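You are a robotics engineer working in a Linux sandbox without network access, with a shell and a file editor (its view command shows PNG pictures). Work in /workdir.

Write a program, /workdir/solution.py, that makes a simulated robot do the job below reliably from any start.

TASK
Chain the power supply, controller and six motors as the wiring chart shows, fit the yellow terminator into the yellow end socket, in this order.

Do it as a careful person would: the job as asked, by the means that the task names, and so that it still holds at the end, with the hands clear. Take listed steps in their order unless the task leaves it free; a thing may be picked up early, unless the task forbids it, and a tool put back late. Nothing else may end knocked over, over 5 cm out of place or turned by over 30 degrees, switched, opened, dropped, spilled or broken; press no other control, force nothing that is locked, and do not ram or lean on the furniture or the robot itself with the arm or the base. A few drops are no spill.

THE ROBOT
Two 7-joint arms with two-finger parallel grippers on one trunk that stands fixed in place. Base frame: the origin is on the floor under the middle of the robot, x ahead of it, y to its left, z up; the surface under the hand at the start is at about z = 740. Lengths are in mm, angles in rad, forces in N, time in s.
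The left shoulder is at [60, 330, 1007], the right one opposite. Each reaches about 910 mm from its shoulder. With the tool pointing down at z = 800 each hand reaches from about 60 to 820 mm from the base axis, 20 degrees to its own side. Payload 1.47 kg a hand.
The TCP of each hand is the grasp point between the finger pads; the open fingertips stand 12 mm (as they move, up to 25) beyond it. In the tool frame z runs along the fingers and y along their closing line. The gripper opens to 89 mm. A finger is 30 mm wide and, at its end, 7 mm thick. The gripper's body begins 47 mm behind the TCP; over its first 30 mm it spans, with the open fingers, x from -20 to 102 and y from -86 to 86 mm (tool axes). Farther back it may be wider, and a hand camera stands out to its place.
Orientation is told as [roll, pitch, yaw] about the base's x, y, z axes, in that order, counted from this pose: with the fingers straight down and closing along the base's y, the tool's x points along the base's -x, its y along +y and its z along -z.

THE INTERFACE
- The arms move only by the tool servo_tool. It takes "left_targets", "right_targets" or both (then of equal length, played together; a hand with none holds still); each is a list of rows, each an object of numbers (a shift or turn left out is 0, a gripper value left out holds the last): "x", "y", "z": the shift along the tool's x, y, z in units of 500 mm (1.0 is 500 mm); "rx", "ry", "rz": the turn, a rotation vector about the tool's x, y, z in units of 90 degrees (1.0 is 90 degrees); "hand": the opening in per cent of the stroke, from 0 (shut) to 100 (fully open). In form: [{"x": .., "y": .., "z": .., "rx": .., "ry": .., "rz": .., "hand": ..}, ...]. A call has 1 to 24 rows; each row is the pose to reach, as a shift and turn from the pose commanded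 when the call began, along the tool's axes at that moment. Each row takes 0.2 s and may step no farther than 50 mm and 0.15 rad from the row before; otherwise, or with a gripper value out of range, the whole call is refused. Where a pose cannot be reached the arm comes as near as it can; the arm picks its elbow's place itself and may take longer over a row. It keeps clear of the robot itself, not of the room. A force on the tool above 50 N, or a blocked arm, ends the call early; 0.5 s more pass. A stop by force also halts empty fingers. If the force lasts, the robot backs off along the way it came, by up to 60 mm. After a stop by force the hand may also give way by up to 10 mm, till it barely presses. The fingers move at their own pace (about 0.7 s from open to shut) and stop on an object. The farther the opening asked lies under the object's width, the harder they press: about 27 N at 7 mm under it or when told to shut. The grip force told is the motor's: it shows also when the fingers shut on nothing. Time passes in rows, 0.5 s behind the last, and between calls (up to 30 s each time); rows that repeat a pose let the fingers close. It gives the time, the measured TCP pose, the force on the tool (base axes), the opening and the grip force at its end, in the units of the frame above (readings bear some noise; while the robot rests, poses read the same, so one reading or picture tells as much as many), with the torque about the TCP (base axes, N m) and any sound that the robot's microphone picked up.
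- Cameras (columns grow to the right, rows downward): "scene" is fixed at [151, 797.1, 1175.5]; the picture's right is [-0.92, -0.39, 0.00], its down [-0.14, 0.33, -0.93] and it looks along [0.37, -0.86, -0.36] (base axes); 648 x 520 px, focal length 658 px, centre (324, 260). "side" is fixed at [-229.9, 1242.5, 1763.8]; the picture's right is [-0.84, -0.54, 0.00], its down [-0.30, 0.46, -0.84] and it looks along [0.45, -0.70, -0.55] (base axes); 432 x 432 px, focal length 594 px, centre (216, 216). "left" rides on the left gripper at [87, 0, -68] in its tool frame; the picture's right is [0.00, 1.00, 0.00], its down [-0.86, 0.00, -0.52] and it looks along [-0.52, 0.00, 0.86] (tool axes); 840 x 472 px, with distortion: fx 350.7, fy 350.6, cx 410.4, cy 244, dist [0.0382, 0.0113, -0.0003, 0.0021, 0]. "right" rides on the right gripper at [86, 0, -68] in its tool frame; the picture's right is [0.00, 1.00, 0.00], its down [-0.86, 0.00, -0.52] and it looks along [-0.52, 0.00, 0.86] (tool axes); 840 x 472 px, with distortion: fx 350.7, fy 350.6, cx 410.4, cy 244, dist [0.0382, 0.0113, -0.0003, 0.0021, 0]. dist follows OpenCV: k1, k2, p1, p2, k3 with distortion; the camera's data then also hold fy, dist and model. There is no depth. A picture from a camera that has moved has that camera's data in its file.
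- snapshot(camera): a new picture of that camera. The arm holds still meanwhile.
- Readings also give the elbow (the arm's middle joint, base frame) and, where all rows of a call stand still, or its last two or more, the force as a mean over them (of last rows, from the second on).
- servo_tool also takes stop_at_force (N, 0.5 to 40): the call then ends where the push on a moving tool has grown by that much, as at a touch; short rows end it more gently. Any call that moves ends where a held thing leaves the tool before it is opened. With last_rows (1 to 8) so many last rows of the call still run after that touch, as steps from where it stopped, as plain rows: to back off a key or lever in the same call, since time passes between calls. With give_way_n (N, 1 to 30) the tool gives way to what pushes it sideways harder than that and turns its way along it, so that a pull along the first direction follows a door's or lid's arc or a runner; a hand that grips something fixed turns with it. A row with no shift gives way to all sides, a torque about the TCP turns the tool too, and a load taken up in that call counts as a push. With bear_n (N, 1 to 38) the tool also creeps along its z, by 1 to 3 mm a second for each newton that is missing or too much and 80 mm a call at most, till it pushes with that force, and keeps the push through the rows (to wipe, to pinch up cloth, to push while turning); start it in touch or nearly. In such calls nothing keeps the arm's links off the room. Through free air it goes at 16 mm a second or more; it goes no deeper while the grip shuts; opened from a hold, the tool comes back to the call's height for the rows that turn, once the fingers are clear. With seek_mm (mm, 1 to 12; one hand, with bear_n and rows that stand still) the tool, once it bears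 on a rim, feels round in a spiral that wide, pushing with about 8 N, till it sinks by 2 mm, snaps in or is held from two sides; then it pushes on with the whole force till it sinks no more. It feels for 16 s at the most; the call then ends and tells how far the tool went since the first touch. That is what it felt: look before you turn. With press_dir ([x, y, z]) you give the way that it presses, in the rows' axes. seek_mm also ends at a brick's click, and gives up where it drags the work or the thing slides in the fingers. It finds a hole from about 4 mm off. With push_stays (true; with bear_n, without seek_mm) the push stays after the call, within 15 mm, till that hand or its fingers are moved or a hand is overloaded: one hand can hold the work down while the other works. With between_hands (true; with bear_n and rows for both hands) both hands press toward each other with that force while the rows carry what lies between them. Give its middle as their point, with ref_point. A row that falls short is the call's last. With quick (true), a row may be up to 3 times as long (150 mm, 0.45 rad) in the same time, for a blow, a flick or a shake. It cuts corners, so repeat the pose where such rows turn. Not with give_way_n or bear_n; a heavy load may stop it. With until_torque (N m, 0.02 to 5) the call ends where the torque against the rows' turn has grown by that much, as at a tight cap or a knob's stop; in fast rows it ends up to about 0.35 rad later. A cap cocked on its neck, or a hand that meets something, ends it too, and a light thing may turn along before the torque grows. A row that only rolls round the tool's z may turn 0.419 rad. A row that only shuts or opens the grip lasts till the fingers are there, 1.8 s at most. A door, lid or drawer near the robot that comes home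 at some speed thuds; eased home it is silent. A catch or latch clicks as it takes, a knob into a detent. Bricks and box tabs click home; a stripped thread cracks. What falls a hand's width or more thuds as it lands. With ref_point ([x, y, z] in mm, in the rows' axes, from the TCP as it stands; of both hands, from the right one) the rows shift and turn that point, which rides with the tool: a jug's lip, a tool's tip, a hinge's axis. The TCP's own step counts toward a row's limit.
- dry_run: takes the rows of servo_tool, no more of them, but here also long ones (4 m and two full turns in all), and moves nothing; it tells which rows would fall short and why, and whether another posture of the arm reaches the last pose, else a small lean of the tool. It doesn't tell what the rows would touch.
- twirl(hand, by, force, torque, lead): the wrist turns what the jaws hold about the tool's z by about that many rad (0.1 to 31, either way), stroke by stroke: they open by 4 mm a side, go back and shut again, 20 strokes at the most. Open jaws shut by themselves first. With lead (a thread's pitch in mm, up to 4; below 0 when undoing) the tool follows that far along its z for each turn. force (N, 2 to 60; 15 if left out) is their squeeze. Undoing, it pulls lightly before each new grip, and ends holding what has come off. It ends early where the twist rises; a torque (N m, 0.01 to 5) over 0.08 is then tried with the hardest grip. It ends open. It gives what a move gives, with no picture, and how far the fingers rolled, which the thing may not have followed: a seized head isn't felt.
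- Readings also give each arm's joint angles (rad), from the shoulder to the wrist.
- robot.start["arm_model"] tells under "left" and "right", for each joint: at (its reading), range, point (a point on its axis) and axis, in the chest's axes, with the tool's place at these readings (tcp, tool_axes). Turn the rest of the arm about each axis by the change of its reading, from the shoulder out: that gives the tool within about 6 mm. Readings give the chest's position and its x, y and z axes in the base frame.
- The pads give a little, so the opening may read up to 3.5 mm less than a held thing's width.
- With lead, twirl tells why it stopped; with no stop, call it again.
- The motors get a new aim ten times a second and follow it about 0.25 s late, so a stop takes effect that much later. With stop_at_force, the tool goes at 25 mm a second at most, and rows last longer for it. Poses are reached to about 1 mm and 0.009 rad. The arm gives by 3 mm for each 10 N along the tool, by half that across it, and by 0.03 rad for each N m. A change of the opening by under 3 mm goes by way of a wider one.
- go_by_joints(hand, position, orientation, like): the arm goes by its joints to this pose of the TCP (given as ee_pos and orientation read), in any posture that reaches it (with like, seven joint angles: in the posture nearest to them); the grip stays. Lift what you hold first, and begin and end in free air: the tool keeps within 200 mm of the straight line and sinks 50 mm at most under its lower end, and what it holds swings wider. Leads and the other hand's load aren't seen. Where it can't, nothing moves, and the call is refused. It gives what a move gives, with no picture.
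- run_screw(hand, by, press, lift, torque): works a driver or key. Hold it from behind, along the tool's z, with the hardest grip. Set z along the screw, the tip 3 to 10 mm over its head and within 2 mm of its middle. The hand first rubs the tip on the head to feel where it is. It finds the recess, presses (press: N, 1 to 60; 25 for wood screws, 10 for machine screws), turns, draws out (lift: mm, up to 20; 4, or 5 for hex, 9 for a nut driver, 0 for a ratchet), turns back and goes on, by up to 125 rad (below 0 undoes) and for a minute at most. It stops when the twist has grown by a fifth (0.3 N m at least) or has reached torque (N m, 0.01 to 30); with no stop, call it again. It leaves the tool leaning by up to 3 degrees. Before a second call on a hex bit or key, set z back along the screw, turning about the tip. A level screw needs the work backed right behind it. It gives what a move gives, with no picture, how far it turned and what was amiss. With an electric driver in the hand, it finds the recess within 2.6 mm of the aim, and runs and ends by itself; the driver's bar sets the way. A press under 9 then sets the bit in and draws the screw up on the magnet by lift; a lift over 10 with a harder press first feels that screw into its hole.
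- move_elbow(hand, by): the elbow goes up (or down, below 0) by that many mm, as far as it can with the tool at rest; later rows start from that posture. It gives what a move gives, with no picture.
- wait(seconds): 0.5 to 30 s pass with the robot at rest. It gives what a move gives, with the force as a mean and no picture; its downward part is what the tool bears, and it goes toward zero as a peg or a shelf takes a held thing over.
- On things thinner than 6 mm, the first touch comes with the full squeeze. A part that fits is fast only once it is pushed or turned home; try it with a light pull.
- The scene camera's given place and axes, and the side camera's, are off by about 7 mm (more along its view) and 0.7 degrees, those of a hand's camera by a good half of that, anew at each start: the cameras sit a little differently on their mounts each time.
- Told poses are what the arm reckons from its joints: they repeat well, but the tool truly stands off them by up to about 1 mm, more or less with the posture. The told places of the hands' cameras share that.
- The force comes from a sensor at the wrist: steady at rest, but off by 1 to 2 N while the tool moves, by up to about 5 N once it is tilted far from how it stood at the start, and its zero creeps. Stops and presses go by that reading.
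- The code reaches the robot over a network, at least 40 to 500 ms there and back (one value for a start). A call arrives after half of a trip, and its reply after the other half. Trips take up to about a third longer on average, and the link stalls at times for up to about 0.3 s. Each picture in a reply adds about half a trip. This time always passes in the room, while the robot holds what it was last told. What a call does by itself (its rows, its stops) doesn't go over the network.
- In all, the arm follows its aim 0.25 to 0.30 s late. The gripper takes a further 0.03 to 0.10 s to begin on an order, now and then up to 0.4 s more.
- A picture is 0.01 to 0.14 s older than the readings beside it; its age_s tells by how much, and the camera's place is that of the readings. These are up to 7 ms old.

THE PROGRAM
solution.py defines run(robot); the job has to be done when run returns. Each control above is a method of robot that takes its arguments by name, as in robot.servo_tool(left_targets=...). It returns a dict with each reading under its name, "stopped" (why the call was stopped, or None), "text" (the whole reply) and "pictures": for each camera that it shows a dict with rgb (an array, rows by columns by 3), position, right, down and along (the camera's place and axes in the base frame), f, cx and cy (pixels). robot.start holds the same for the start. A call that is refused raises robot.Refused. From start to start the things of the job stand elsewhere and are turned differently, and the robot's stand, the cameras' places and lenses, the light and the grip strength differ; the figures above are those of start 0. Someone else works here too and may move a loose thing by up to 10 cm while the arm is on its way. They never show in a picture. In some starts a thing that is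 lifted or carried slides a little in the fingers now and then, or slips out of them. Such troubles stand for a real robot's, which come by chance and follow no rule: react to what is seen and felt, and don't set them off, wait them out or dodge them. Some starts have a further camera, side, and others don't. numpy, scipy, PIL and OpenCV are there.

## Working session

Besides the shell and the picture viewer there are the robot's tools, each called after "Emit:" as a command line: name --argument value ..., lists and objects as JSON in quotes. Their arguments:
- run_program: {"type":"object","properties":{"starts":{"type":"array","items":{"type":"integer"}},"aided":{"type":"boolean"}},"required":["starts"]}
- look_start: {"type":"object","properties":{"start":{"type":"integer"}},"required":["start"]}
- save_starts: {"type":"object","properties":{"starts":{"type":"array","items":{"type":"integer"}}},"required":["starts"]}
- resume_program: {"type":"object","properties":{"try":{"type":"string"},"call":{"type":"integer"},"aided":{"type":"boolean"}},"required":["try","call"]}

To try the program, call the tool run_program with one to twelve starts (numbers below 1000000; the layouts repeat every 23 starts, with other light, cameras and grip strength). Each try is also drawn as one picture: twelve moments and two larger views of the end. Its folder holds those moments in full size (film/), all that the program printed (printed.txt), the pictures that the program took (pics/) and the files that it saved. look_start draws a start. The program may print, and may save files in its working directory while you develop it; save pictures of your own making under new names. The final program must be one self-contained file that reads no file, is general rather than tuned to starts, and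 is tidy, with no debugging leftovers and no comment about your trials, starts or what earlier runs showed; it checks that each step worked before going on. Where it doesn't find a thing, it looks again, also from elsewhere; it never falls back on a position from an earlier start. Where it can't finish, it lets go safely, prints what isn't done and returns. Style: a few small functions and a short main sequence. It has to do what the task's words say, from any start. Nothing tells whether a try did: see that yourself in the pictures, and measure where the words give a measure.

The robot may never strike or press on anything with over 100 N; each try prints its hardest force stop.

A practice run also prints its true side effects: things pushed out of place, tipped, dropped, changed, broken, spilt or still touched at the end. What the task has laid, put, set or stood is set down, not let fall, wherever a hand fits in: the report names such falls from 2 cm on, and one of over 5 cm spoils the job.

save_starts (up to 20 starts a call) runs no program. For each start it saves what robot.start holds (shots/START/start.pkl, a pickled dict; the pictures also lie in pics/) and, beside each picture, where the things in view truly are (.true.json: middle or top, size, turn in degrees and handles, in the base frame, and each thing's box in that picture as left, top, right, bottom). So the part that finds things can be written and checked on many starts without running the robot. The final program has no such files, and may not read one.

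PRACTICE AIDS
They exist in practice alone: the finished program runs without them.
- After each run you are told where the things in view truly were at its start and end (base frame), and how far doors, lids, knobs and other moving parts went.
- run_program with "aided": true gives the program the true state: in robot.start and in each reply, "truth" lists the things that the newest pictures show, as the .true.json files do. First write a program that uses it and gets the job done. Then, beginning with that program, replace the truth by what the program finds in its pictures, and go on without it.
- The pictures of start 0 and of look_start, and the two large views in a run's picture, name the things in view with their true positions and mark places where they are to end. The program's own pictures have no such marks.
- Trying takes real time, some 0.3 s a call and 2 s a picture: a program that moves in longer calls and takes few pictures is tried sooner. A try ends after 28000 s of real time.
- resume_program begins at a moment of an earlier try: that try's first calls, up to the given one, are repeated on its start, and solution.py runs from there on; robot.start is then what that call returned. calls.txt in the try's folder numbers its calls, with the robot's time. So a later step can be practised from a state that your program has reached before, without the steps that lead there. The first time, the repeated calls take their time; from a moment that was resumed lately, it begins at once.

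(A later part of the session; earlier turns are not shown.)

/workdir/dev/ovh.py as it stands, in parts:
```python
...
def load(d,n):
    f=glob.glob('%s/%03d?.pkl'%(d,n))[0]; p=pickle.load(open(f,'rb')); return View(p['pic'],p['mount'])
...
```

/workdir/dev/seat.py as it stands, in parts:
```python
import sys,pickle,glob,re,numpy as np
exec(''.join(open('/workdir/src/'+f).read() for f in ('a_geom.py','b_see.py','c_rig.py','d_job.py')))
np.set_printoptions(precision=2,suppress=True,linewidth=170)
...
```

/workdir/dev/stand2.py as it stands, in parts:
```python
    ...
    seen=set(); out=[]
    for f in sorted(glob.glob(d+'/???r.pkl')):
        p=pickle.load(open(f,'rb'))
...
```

Emit:
run_program --starts '[12,46,47,49,50,51,52,53,54,55,56,60]'

```text
start 12: the program ran to its end; ended at 1637 s after 780 calls; force stops 0; side effects: none; picture: runs/032_start12/film.png
truly, at the start (base frame, mm): red lead middle [495.0, 408.0, 743.0]; red plug middle [383.0, 420.0, 746.0], turned -96.0 degrees; red plug middle [607.0, 395.0, 746.0], turned -96.0 degrees; blue lead middle [465.0, 355.0, 743.0]; blue plug middle [354.0, 370.0, 746.0], turned -98.0 degrees; blue plug middle [575.0, 339.0, 746.0], turned -98.0 degrees; blue lead middle [457.0, 305.0, 743.0]; blue plug middle [349.0, 329.0, 746.0], turned -102.0 degrees; blue plug middle [566.0, 281.0, 746.0], turned -102.0 degrees; blue lead middle [374.0, 300.0, 743.0]; blue plug middle [274.0, 349.0, 746.0], turned -116.0 degrees; blue plug middle [474.0, 251.0, 746.0], turned -116.0 degrees; blue lead middle [384.0, -189.0, 743.0]; blue plug middle [272.0, -188.0, 746.0], turned -91.0 degrees; blue plug middle [495.0, -192.0, 746.0], turned -91.0 degrees; blue lead middle [352.0, -281.0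, 743.0]
truly, at the end (base frame, mm): red lead middle [399.0, 202.0, 829.0]; red plug middle [347.0, 182.0, 793.0], turned -179.0 degrees; red plug middle [437.0, 181.0, 793.0], turned -180.0 degrees; blue lead middle [401.0, 1.0, 843.0]; blue plug middle [347.0, 2.0, 794.0], turned 180.0 degrees; blue plug middle [437.0, -31.0, 794.0], turned -179.0 degrees; blue lead middle [392.0, -83.0, 830.0]; blue plug middle [347.0, -122.0, 794.0], turned -178.0 degrees; blue plug middle [437.0, -88.0, 794.0], turned -180.0 degrees; blue lead middle [351.0, -60.0, 855.0]; blue plug middle [347.0, -32.0, 794.0], turned -179.0 degrees; blue plug middle [347.0, -88.0, 794.0], turned -179.0 degrees; blue lead middle [340.0, 121.0, 855.0]; blue plug middle [347.0, 92.0, 794.0], turned 0.0 degrees; blue plug middle [346.0, 148.0, 794.0], turned 1.0 degrees; blue lead middle [450.0, 14.0, 835.0]
Setback in wire: no plug was seen in CTRL IN
Setback in terminate: the terminator lies the wrong way round
fault test 15

start 46: the program ran to its end; ended at 1324 s after 601 calls; force stops 0; side effects: none; picture: runs/032_start46/film.png
truly, at the start (base frame, mm): red lead middle [529.0, 323.0, 743.0]; red plug middle [417.0, 313.0, 746.0], turned -85.0 degrees; red plug middle [641.0, 333.0, 746.0], turned -85.0 degrees; blue lead middle [383.0, 193.0, 743.0]; blue plug middle [286.0, 248.0, 746.0], turned -120.0 degrees; blue plug middle [478.0, 134.0, 746.0], turned -124.0 degrees; blue lead middle [526.0, 259.0, 743.0]; blue plug middle [419.0, 225.0, 746.0], turned -73.0 degrees; blue plug middle [632.0, 291.0, 746.0], turned -73.0 degrees; blue lead middle [477.0, 160.0, 743.0]; blue plug middle [369.0, 179.0, 746.0], turned -110.0 degrees; blue plug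 middle [588.0, 164.0, 746.0], turned -82.0 degrees; blue lead middle [520.0, -308.0, 743.0]; blue plug middle [411.0, -285.0, 746.0], turned -100.0 degrees; blue plug middle [630.0, -329.0, 746.0], turned -97.0 degrees; blue lead middle [531.0, -311.0, 744.0]
truly, at the end (base frame, mm): red lead middle [448.0, 101.0, 834.0]; red plug middle [396.0, 82.0, 793.0], turned -179.0 degrees; red plug middle [487.0, 81.0, 793.0], turned -178.0 degrees; blue lead middle [402.0, -159.0, 855.0]; blue plug middle [397.0, -132.0, 794.0], turned -179.0 degrees; blue plug middle [397.0, -188.0, 794.0], turned -179.0 degrees; blue lead middle [450.0, -99.0, 843.0]; blue plug middle [397.0, -98.0, 794.0], turned -179.0 degrees; blue plug middle [487.0, -132.0, 794.0], turned -179.0 degrees; blue lead middle [441.0, -184.0, 830.0]; blue plug middle [396.0, -222.0, 794.0], turned 180.0 degrees; blue plug middle [487.0, -188.0, 794.0], turned -179.0 degrees; blue lead middle [441.0, -40.0, 841.0]; blue plug middle [487.0, -8.0, 794.0], turned 0.0 degrees; blue plug middle [397.0, -42.0, 794.0], turned 1.0 degrees; blue lead middle [499.0, -86.0, 835.0]
Setback in terminate: the right fingers shut to 0.0 mm, which is not a plug
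Done: all plugs are in.

start 47: the program ran to its end; ended at 1500 s after 687 calls; force stops 0; side effects: none; picture: runs/032_start47/film.png
truly, at the start (base frame, mm): red lead middle [479.0, 348.0, 743.0]; red plug middle [384.0, 409.0, 746.0], turned -123.0 degrees; red plug middle [573.0, 286.0, 746.0], turned -123.0 degrees; blue lead middle [488.0, 236.0, 744.0]; blue plug middle [378.0, 255.0, 746.0], turned -100.0 degrees; blue plug middle [598.0, 218.0, 746.0], turned -98.0 degrees; blue lead middle [421.0, 237.0, 743.0]; blue plug middle [311.0, 223.0, 746.0], turned -85.0 degrees; blue plug middle [531.0, 246.0, 746.0], turned -90.0 degrees; blue lead middle [352.0, 147.0, 743.0]; blue plug middle [249.0, 102.0, 746.0], turned -67.0 degrees; blue plug middle [455.0, 190.0, 746.0], turned -67.0 degrees; blue lead middle [340.0, -334.0, 743.0]; blue plug middle [228.0, -341.0, 746.0], turned -87.0 degrees; blue plug middle [451.0, -328.0, 746.0], turned -87.0 degrees; blue lead middle [419.0, -399.0, 744.0]
truly, at the end (base frame, mm): red lead middle [398.0, 101.0, 832.0]; red plug middle [346.0, 82.0, 793.0], turned -180.0 degrees; red plug middle [437.0, 81.0, 793.0], turned 179.0 degrees; blue lead middle [351.0, -158.0, 855.0]; blue plug middle [347.0, -132.0, 794.0], turned -179.0 degrees; blue plug middle [347.0, -188.0, 794.0], turned 180.0 degrees; blue lead middle [401.0, -99.0, 844.0]; blue plug middle [347.0, -98.0, 794.0], turned -179.0 degrees; blue plug middle [437.0, -131.0, 794.0], turned -180.0 degrees; blue lead middle [394.0, -185.0, 831.0]; blue plug middle [437.0, -189.0, 794.0], turned 1.0 degrees; blue plug middle [347.0, -222.0, 794.0], turned 0.0 degrees; blue lead middle [348.0, 21.0, 855.0]; blue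 plug middle [348.0, 48.0, 794.0], turned -179.0 degrees; blue plug middle [347.0, -8.0, 794.0], turned -179.0 degrees; blue lead middle [389.0, -18.0, 849.0]
Setback in wire: the plug slipped out of the left hand
Setback in wire: the plug slipped out of the right hand
Done: all plugs are in.

start 49: the program ran to its end; ended at 1253 s after 587 calls; force stops 0; side effects: none; picture: runs/032_start49/film.png
truly, at the start (base frame, mm): red lead middle [482.0, 391.0, 743.0]; red plug middle [384.0, 336.0, 746.0], turned -61.0 degrees; red plug middle [580.0, 445.0, 746.0], turned -61.0 degrees; blue lead middle [611.0, 406.0, 743.0]; blue plug middle [504.0, 378.0, 746.0], turned -75.0 degrees; blue plug middle [719.0, 434.0, 746.0], turned -75.0 degrees; blue lead middle [592.0, 332.0, 743.0]; blue plug middle [481.0, 331.0, 746.0], turned -90.0 degrees; blue plug middle [704.0, 334.0, 746.0], turned -89.0 degrees; blue lead middle [460.0, 305.0, 744.0]; blue plug middle [353.0, 273.0, 746.0], turned -74.0 degrees; blue plug middle [565.0, 344.0, 746.0], turned -64.0 degrees; blue lead middle [505.0, -177.0, 743.0]; blue plug middle [394.0, -182.0, 746.0], turned -88.0 degrees; blue plug middle [617.0, -174.0, 746.0], turned -88.0 degrees; blue lead middle [554.0, -243.0, 743.0]
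truly, at the end (base frame, mm): red lead middle [500.0, 201.0, 834.0]; red plug middle [447.0, 182.0, 793.0], turned -179.0 degrees; red plug middle [537.0, 181.0, 793.0], turned -178.0 degrees; blue lead middle [502.0, 0.0, 842.0]; blue plug middle [447.0, 2.0, 794.0], turned 180.0 degrees; blue plug middle [537.0, -32.0, 794.0], turned 180.0 degrees; blue lead middle [492.0, -83.0, 831.0]; blue plug middle [447.0, -122.0, 794.0], turned -179.0 degrees; blue plug middle [537.0, -87.0, 794.0], turned -179.0 degrees; blue lead middle [452.0, -57.0, 855.0]; blue plug middle [447.0, -32.0, 793.0], turned -179.0 degrees; blue plug middle [447.0, -88.0, 794.0], turned -179.0 degrees; blue lead middle [491.0, 58.0, 841.0]; blue plug middle [537.0, 92.0, 794.0], turned 0.0 degrees; blue plug middle [447.0, 58.0, 794.0], turned 1.0 degrees; blue lead middle [550.0, 12.0, 834.0]
Done: all plugs are in.

start 50: the program ran to its end; ended at 1510 s after 623 calls; force stops 0; side effects: none; picture: runs/032_start50/film.png
truly, at the start (base frame, mm): red lead middle [542.0, 313.0, 743.0]; red plug middle [437.0, 355.0, 746.0], turned -112.0 degrees; red plug middle [646.0, 270.0, 746.0], turned -112.0 degrees; blue lead middle [513.0, 203.0, 743.0]; blue plug middle [403.0, 187.0, 746.0], turned -82.0 degrees; blue plug middle [624.0, 218.0, 746.0], turned -82.0 degrees; blue lead middle [394.0, 289.0, 743.0]; blue plug middle [289.0, 328.0, 746.0], turned -110.0 degrees; blue plug middle [498.0, 250.0, 746.0], turned -110.0 degrees; blue lead middle [398.0, 217.0, 743.0]; blue plug middle [287.0, 227.0, 746.0], turned -96.0 degrees; blue plug middle [509.0, 206.0, 749.0], turned -96.0 degrees; blue lead middle [522.0, -283.0, 745.0]; blue plug middle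 [410.0, -280.0, 747.0], turned -89.0 degrees; blue plug middle [633.0, -292.0, 746.0], turned -94.0 degrees; blue lead middle [401.0, -270.0, 743.0]
truly, at the end (base frame, mm): red lead middle [449.0, 151.0, 835.0]; red plug middle [397.0, 132.0, 793.0], turned -180.0 degrees; red plug middle [487.0, 131.0, 793.0], turned -179.0 degrees; blue lead middle [443.0, -135.0, 831.0]; blue plug middle [487.0, -138.0, 794.0], turned 0.0 degrees; blue plug middle [397.0, -172.0, 794.0], turned 1.0 degrees; blue lead middle [451.0, -52.0, 844.0]; blue plug middle [487.0, -83.0, 794.0], turned 1.0 degrees; blue plug middle [397.0, -48.0, 794.0], turned 1.0 degrees; blue lead middle [402.0, -109.0, 855.0]; blue plug middle [397.0, -82.0, 794.0], turned -180.0 degrees; blue plug middle [397.0, -138.0, 794.0], turned -180.0 degrees; blue lead middle [440.0, 9.0, 841.0]; blue plug middle [487.0, 41.0, 794.0], turned 0.0 degrees; blue plug middle [396.0, 8.0, 794.0], turned 0.0 degrees; blue lead middle [392.0, 74.0, 854.0]
Setback in wire: the blue plug is no longer where it lay
Done: all plugs are in.

start 51: the program ran to its end; ended at 1247 s after 580 calls; force stops 0; side effects: none; picture: runs/032_start51/film.png
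truly, at the start (base frame, mm): red lead middle [610.0, 415.0, 743.0]; red plug middle [498.0, 403.0, 746.0], turned -84.0 degrees; red plug middle [722.0, 425.0, 746.0], turned -84.0 degrees; blue lead middle [682.0, 347.0, 743.0]; blue plug middle [571.0, 339.0, 746.0], turned -86.0 degrees; blue plug middle [793.0, 355.0, 746.0], turned -86.0 degrees; blue lead middle [579.0, 264.0, 743.0]; blue plug middle [468.0, 278.0, 746.0], turned -97.0 degrees; blue plug middle [690.0, 249.0, 746.0], turned -97.0 degrees; blue lead middle [581.0, 186.0, 743.0]; blue plug middle [470.0, 171.0, 746.0], turned -82.0 degrees; blue plug middle [691.0, 201.0, 746.0], turned -82.0 degrees; blue lead middle [685.0, -294.0, 743.0]; blue plug middle [581.0, -256.0, 746.0], turned -110.0 degrees; blue plug middle [790.0, -332.0, 746.0], turned -110.0 degrees; blue lead middle [550.0, -312.0, 743.0]
truly, at the end (base frame, mm): red lead middle [597.0, 150.0, 834.0]; red plug middle [546.0, 132.0, 793.0], turned -179.0 degrees; red plug middle [637.0, 131.0, 793.0], turned -180.0 degrees; blue lead middle [553.0, -105.0, 855.0]; blue plug middle [547.0, -82.0, 794.0], turned -179.0 degrees; blue plug middle [547.0, -137.0, 794.0], turned -179.0 degrees; blue lead middle [599.0, -48.0, 844.0]; blue plug middle [547.0, -48.0, 794.0], turned -178.0 degrees; blue plug middle [637.0, -82.0, 794.0], turned -179.0 degrees; blue lead middle [594.0, -135.0, 831.0]; blue plug middle [637.0, -139.0, 794.0], turned 1.0 degrees; blue plug middle [547.0, -172.0, 794.0], turned 1.0 degrees; blue lead middle [648.0, -37.0, 836.0]; blue plug middle [637.0, 8.0, 794.0], turned 1.0 degrees; blue plug middle [636.0, -48.0, 794.0], turned 1.0 degrees; blue lead middle [540.0, 72.0, 855.0]
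Done: all plugs are in.

start 52: the program ran to its end; ended at 1175 s after 580 calls; force stops 0; side effects: none; picture: runs/032_start52/film.png
truly, at the start (base frame, mm): red lead middle [500.0, 427.0, 743.0]; red plug middle [389.0, 409.0, 746.0], turned -81.0 degrees; red plug middle [611.0, 444.0, 746.0], turned -81.0 degrees; blue lead middle [625.0, 412.0, 743.0]; blue plug middle [516.0, 389.0, 746.0], turned -79.0 degrees; blue plug middle [734.0, 433.0, 746.0], turned -79.0 degrees; blue lead middle [614.0, 315.0, 743.0]; blue plug middle [517.0, 260.0, 746.0], turned -60.0 degrees; blue plug middle [716.0, 359.0, 746.0], turned -71.0 degrees; blue lead middle [532.0, 284.0, 743.0]; blue plug middle [432.0, 335.0, 746.0], turned -116.0 degrees; blue plug middle [630.0, 232.0, 746.0], turned -117.0 degrees; blue lead middle [680.0, -179.0, 743.0]; blue plug middle [573.0, -210.0, 746.0], turned -74.0 degrees; blue plug middle [787.0, -150.0, 746.0], turned -74.0 degrees; blue lead middle [572.0, -257.0, 744.0]
truly, at the end (base frame, mm): red lead middle [547.0, 202.0, 834.0]; red plug middle [496.0, 182.0, 793.0], turned 180.0 degrees; red plug middle [587.0, 181.0, 793.0], turned 180.0 degrees; blue lead middle [503.0, -57.0, 854.0]; blue plug middle [497.0, -32.0, 794.0], turned 180.0 degrees; blue plug middle [497.0, -88.0, 794.0], turned -180.0 degrees; blue lead middle [542.0, -83.0, 829.0]; blue plug middle [497.0, -122.0, 794.0], turned -180.0 degrees; blue plug middle [587.0, -88.0, 794.0], turned -180.0 degrees; blue lead middle [550.0, 1.0, 844.0]; blue plug middle [497.0, 2.0, 794.0], turned 180.0 degrees; blue plug middle [587.0, -32.0, 794.0], turned 180.0 degrees; blue lead middle [598.0, 14.0, 834.0]; blue plug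 middle [587.0, 58.0, 794.0], turned 0.0 degrees; blue plug middle [586.0, 2.0, 794.0], turned 1.0 degrees; blue lead middle [492.0, 123.0, 855.0]
Done: all plugs are in.

start 53: the program ran to its end; ended at 1377 s after 673 calls; force stops 0; side effects: none; picture: runs/032_start53/film.png
truly, at the start (base frame, mm): red lead middle [536.0, 356.0, 744.0]; red plug middle [431.0, 398.0, 746.0], turned -113.0 degrees; red plug middle [639.0, 312.0, 746.0], turned -114.0 degrees; blue lead middle [564.0, 331.0, 743.0]; blue plug middle [458.0, 297.0, 746.0], turned -73.0 degrees; blue plug middle [670.0, 365.0, 746.0], turned -72.0 degrees; blue lead middle [489.0, 280.0, 743.0]; blue plug middle [380.0, 301.0, 746.0], turned -102.0 degrees; blue plug middle [599.0, 260.0, 746.0], turned -101.0 degrees; blue lead middle [542.0, 204.0, 743.0]; blue plug middle [431.0, 192.0, 746.0], turned -84.0 degrees; blue plug middle [653.0, 215.0, 746.0], turned -84.0 degrees; blue lead middle [458.0, -253.0, 743.0]; blue plug middle [348.0, -239.0, 746.0], turned -97.0 degrees; blue plug middle [569.0, -267.0, 746.0], turned -97.0 degrees; blue lead middle [535.0, -318.0, 743.0]
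truly, at the end (base frame, mm): red lead middle [499.0, 152.0, 832.0]; red plug middle [447.0, 132.0, 793.0], turned -180.0 degrees; red plug middle [537.0, 131.0, 793.0], turned 180.0 degrees; blue lead middle [452.0, -106.0, 855.0]; blue plug middle [447.0, -82.0, 794.0], turned -178.0 degrees; blue plug middle [447.0, -138.0, 794.0], turned -179.0 degrees; blue lead middle [501.0, -48.0, 842.0]; blue plug middle [447.0, -48.0, 794.0], turned -179.0 degrees; blue plug middle [537.0, -82.0, 794.0], turned -179.0 degrees; blue lead middle [493.0, -134.0, 831.0]; blue plug middle [537.0, -138.0, 793.0], turned 1.0 degrees; blue plug middle [447.0, -172.0, 794.0], turned 1.0 degrees; blue lead middle [440.0, 72.0, 855.0]; blue plug middle [447.0, 43.0, 794.0], turned -1.0 degrees; blue plug middle [447.0, 98.0, 794.0], turned 1.0 degrees; blue lead middle [492.0, 10.0, 841.0]
Setback in wire: the plug slipped out of the left hand
Setback in terminate: the plug slipped out of the right hand
Done: all plugs are in.

start 54: the program ran to its end; ended at 1352 s after 655 calls; force stops 0; side effects: none; picture: runs/032_start54/film.png
truly, at the start (base frame, mm): red lead middle [442.0, 375.0, 743.0]; red plug middle [333.0, 400.0, 746.0], turned -103.0 degrees; red plug middle [552.0, 351.0, 746.0], turned -103.0 degrees; blue lead middle [447.0, 272.0, 743.0]; blue plug middle [337.0, 254.0, 746.0], turned -81.0 degrees; blue plug middle [557.0, 290.0, 746.0], turned -81.0 degrees; blue lead middle [541.0, 302.0, 743.0]; blue plug middle [430.0, 290.0, 746.0], turned -84.0 degrees; blue plug middle [652.0, 314.0, 746.0], turned -84.0 degrees; blue lead middle [568.0, 244.0, 743.0]; blue plug middle [457.0, 234.0, 746.0], turned -85.0 degrees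; blue plug middle [679.0, 254.0, 746.0], turned -85.0 degrees; blue lead middle [447.0, -215.0, 743.0]; blue plug middle [336.0, -209.0, 746.0], turned -93.0 degrees; blue plug middle [559.0, -218.0, 746.0], turned -89.0 degrees; blue lead middle [537.0, -289.0, 743.0]
truly, at the end (base frame, mm): red lead middle [499.0, 151.0, 833.0]; red plug middle [447.0, 132.0, 793.0], turned -179.0 degrees; red plug middle [537.0, 131.0, 793.0], turned -179.0 degrees; blue lead middle [497.0, -45.0, 840.0]; blue plug middle [446.0, -48.0, 794.0], turned -179.0 degrees; blue plug middle [537.0, -81.0, 794.0], turned -179.0 degrees; blue lead middle [454.0, -107.0, 854.0]; blue plug middle [447.0, -82.0, 794.0], turned -178.0 degrees; blue plug middle [447.0, -138.0, 794.0], turned -179.0 degrees; blue lead middle [492.0, -133.0, 830.0]; blue plug middle [447.0, -172.0, 794.0], turned -179.0 degrees; blue plug middle [537.0, -137.0, 794.0], turned -179.0 degrees; blue lead middle [440.0, 71.0, 855.0]; blue plug middle [447.0, 43.0, 794.0], turned 0.0 degrees; blue plug middle [446.0, 98.0, 794.0], turned 1.0 degrees; blue lead middle [549.0, -38.0, 835.0]
Setback in wire: the plug slipped out of the left hand
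Setback in wire: the plug slipped out of the left hand
Setback in terminate: the right fingers shut to 0.0 mm, which is not a plug
Done: all plugs are in.

start 55: the program ran to its end; ended at 1336 s after 606 calls; force stops 0; side effects: none; picture: runs/032_start55/film.png
truly, at the start (base frame, mm): red lead middle [563.0, 338.0, 743.0]; red plug middle [451.0, 324.0, 746.0], turned -83.0 degrees; red plug middle [674.0, 352.0, 746.0], turned -83.0 degrees; blue lead middle [507.0, 296.0, 743.0]; blue plug middle [398.0, 270.0, 746.0], turned -77.0 degrees; blue plug middle [615.0, 321.0, 746.0], turned -77.0 degrees; blue lead middle [533.0, 217.0, 743.0]; blue plug middle [426.0, 188.0, 746.0], turned -75.0 degrees; blue plug middle [641.0, 246.0, 746.0], turned -75.0 degrees; blue lead middle [441.0, 142.0, 743.0]; blue plug middle [330.0, 135.0, 746.0], turned -86.0 degrees; blue plug middle [552.0, 149.0, 746.0], turned -86.0 degrees; blue lead middle [404.0, -269.0, 743.0]; blue plug middle [296.0, -246.0, 746.0], turned -111.0 degrees; blue plug middle [515.0, -278.0, 746.0], turned -94.0 degrees; blue lead middle [530.0, -333.0, 743.0]
truly, at the end (base frame, mm): red lead middle [449.0, 101.0, 834.0]; red plug middle [397.0, 82.0, 793.0], turned -179.0 degrees; red plug middle [487.0, 81.0, 793.0], turned -180.0 degrees; blue lead middle [449.0, -97.0, 844.0]; blue plug middle [397.0, -98.0, 794.0], turned -179.0 degrees; blue plug middle [487.0, -131.0, 794.0], turned -180.0 degrees; blue lead middle [403.0, -156.0, 855.0]; blue plug middle [397.0, -132.0, 794.0], turned -178.0 degrees; blue plug middle [397.0, -188.0, 794.0], turned -179.0 degrees; blue lead middle [442.0, -184.0, 831.0]; blue plug middle [487.0, -188.0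, 794.0], turned 0.0 degrees; blue plug middle [396.0, -222.0, 794.0], turned 1.0 degrees; blue lead middle [392.0, 24.0, 855.0]; blue plug middle [397.0, -7.0, 794.0], turned 0.0 degrees; blue plug middle [397.0, 48.0, 794.0], turned 2.0 degrees; blue lead middle [498.0, -85.0, 836.0]
Done: all plugs are in.

start 56: the program ran to its end; ended at 1447 s after 662 calls; force stops 1, the hardest at 62 N; side effects: none; picture: runs/032_start56/film.png
truly, at the start (base frame, mm): red lead middle [462.0, 407.0, 743.0]; red plug middle [352.0, 428.0, 746.0], turned -101.0 degrees; red plug middle [573.0, 386.0, 746.0], turned -101.0 degrees; blue lead middle [580.0, 451.0, 743.0]; blue plug middle [474.0, 485.0, 746.0], turned -108.0 degrees; blue plug middle [686.0, 416.0, 746.0], turned -108.0 degrees; blue lead middle [542.0, 347.0, 743.0]; blue plug middle [441.0, 303.0, 746.0], turned -60.0 degrees; blue plug middle [650.0, 363.0, 746.0], turned -92.0 degrees; blue lead middle [482.0, 356.0, 744.0]; blue plug middle [375.0, 386.0, 746.0], turned -99.0 degrees; blue plug middle [582.0, 308.0, 746.0], turned -120.0 degrees; blue lead middle [436.0, -171.0, 743.0]; blue plug middle [328.0, -196.0, 746.0], turned -77.0 degrees; blue plug middle [545.0, -145.0, 746.0], turned -77.0 degrees; blue lead middle [514.0, -183.0, 743.0]
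truly, at the end (base frame, mm): red lead middle [499.0, 251.0, 835.0]; red plug middle [447.0, 232.0, 793.0], turned -180.0 degrees; red plug middle [537.0, 231.0, 793.0], turned -178.0 degrees; blue lead middle [454.0, -7.0, 855.0]; blue plug middle [447.0, 18.0, 794.0], turned -180.0 degrees; blue plug middle [447.0, -38.0, 794.0], turned -180.0 degrees; blue lead middle [495.0, -35.0, 830.0]; blue plug middle [537.0, -38.0, 794.0], turned 1.0 degrees; blue plug middle [447.0, -72.0, 794.0], turned 1.0 degrees; blue lead middle [501.0, 51.0, 844.0]; blue plug middle [447.0, 52.0, 794.0], turned -180.0 degrees; blue plug middle [537.0, 19.0, 794.0], turned -179.0 degrees; blue lead middle [441.0, 174.0, 855.0]; blue plug middle [447.0, 143.0, 794.0], turned 0.0 degrees; blue plug middle [447.0, 198.0, 794.0], turned 1.0 degrees; blue lead middle [490.0, 106.0, 834.0]
Setback in wire: the plug sat awry in the left hand
Done: all plugs are in.

start 60: the program ran to its end; ended at 1262 s after 609 calls; force stops 0; side effects: none; picture: runs/032_start60/film.png
truly, at the start (base frame, mm): red lead middle [400.0, 393.0, 743.0]; red plug middle [288.0, 400.0, 746.0], turned -93.0 degrees; red plug middle [513.0, 386.0, 746.0], turned -93.0 degrees; blue lead middle [447.0, 316.0, 743.0]; blue plug middle [336.0, 302.0, 746.0], turned -83.0 degrees; blue plug middle [557.0, 331.0, 746.0], turned -83.0 degrees; blue lead middle [545.0, 236.0, 743.0]; blue plug middle [434.0, 242.0, 746.0], turned -94.0 degrees; blue plug middle [657.0, 228.0, 746.0], turned -94.0 degrees; blue lead middle [399.0, 206.0, 743.0]; blue plug middle [288.0, 197.0, 746.0], turned -86.0 degrees; blue plug middle [510.0, 214.0, 746.0], turned -86.0 degrees; blue lead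 middle [386.0, -267.0, 743.0]; blue plug middle [275.0, -272.0, 746.0], turned -87.0 degrees; blue plug middle [498.0, -262.0, 746.0], turned -87.0 degrees; blue lead middle [560.0, -310.0, 743.0]
truly, at the end (base frame, mm): red lead middle [449.0, 150.0, 833.0]; red plug middle [397.0, 132.0, 793.0], turned 179.0 degrees; red plug middle [487.0, 131.0, 793.0], turned -179.0 degrees; blue lead middle [452.0, -49.0, 842.0]; blue plug middle [397.0, -48.0, 794.0], turned -179.0 degrees; blue plug middle [487.0, -82.0, 794.0], turned 180.0 degrees; blue lead middle [404.0, -108.0, 854.0]; blue plug middle [398.0, -82.0, 794.0], turned -179.0 degrees; blue plug middle [397.0, -138.0, 794.0], turned -179.0 degrees; blue lead middle [446.0, -134.0, 830.0]; blue plug middle [487.0, -138.0, 794.0], turned 0.0 degrees; blue plug middle [398.0, -172.0, 794.0], turned 1.0 degrees; blue lead middle [501.0, -34.0, 835.0]; blue plug middle [488.0, -48.0, 794.0], turned -179.0 degrees; blue plug middle [487.0, 9.0, 794.0], turned -179.0 degrees; blue lead middle [440.0, 11.0, 842.0]
Done: all plugs are in.
```

```bash
cd /workdir; cp solution.py dev/solution_032.py; grep -n -i "force on\|50 N\|blocked" runs/032_start56/log.txt | grep -v "as mu" | cut -c1-260 | head; n=$(grep -n "awry" runs/032_start56/log.txt | head -1 | cut -d: -f1); sed -n "$((n-22)),$((n+3))p" runs/032_start56/log.txt | cut -c1-230
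```

```text
315:  #235 t508 move_ l (430,111,812) w12.0 F5 q -0.3 0.1 0.9 2.6 -1.5 0.4 -1.2 stopped (left hand): the force on the tool passed its limit at 62 N (t 
>> plug_in right blue 2 IN #223
   pic 045r
held right off [-1.4  0.6  2.5] rot [ 0.5 -1.9  0.2] blue at [536.8 127.9 829.9] yaw -0 tilt 1 match 96
  #225 t485 servo r (538,130,833) w16.0 F0 q 0.6 0.6 0.1 1.7 0.8 0.6 1.6  
  #226 t490 servo r (538,128,820) w16.0 F1 q 0.6 0.6 0.1 1.7 0.8 0.6 1.6 stopped in row 4 (right hand): it sank and bears again, or is held fro ['heard: snap']
SEEK right [-0.1 -2.2 -0.2] 5s heard: snap
  #227 t491 servo r (538,128,820) w26.0 F1 q 0.6 0.6 0.1 1.7 0.8 0.6 1.6  
  #228 t493 servo r (538,96,865) w26.0 F1 q 0.5 0.5 0.1 1.8 0.8 0.6 1.6  
  #229 t495 servo r (538,37,916) w26.0 F1 q 0.5 0.3 0.1 1.9 0.8 0.8 1.6  
  #230 t498 servo r (538,-32,1001) w26.0 F1 q 0.6 0.3 -0.1 1.6 0.0 1.3 2.1  
  #231 t501 go_by r (400,-400,1080) w26.0 F1 q -0.1 -0.5 -0.1 2.1 -0.1 1.4 -0.1  
  #232 t503 servo l (414,107,854) w12.0 F1 q 0.5 -0.1 0.1 2.7 -1.4 0.3 -1.3  
>> plug_in left blue 1 OUT #232
   pic 046l
held left off [0.2 0.  0.3] rot [-0.6 -0.1  0. ] blue at [425.6 107.3 830.7] yaw 0 tilt 1 match 93
  #234 t506 servo l (435,108,830) w12.0 F1 q 0.5 0.0 0.1 2.6 -1.5 0.3 -1.2  
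  #235 t508 move_ l (430,111,812) w12.0 F5 q -0.3 0.1 0.9 2.6 -1.5 0.4 -1.2 stopped (left hand): the force on the tool passed its limit at 62 N (t 
  #236 t525 servo l (433,117,812) w12.0 F7 q -0.3 0.1 0.9 2.6 -1.6 0.4 -1.2  
SEEK left [ 2.7  5.2 13. ] 17s 
  #237 t527 servo l (435,119,835) w12.0 F1 q -0.3 -0.0 0.8 2.6 -1.4 0.3 -1.4  
   pic 047l
  #239 t528 servo l (435,118,835) w29.6 F3 q -0.3 -0.0 0.8 2.6 -1.4 0.3 -1.4  
SETBACK the plug sat awry in the left hand
PRINT Setback in wire: the plug sat awry in the left hand
>> withdraw #239
  #240 t529 servo l (436,119,835) w29.6 F3 q -0.3 -0.0 0.8 2.6 -1.4 0.3 -1.4  
```

```bash
cd /workdir; python3 - <<'EOF'
import cv2,glob,numpy as np,pickle
exec(''.join(open('/workdir/src/'+f).read() for f in ('a_geom.py','b_see.py')))
ims=[]
for d in sorted(glob.glob('runs/032_*')):
    p=pickle.load(open(sorted(glob.glob(d+'/???r.pkl'))[-1],'rb')); im=np.ascontiguousarray(p['pic']['rgb'][90:290,170:590,::-1]); cv2.putText(im,d[-7:],(4,16),0,0.55,(255,0,255),2); ims.append(im)
cv2.imwrite('v/a.png',np.vstack([np.hstack(ims[i:i+4]) for i in range(0,12,4)]))
EOF
```

```text
(no output)
```

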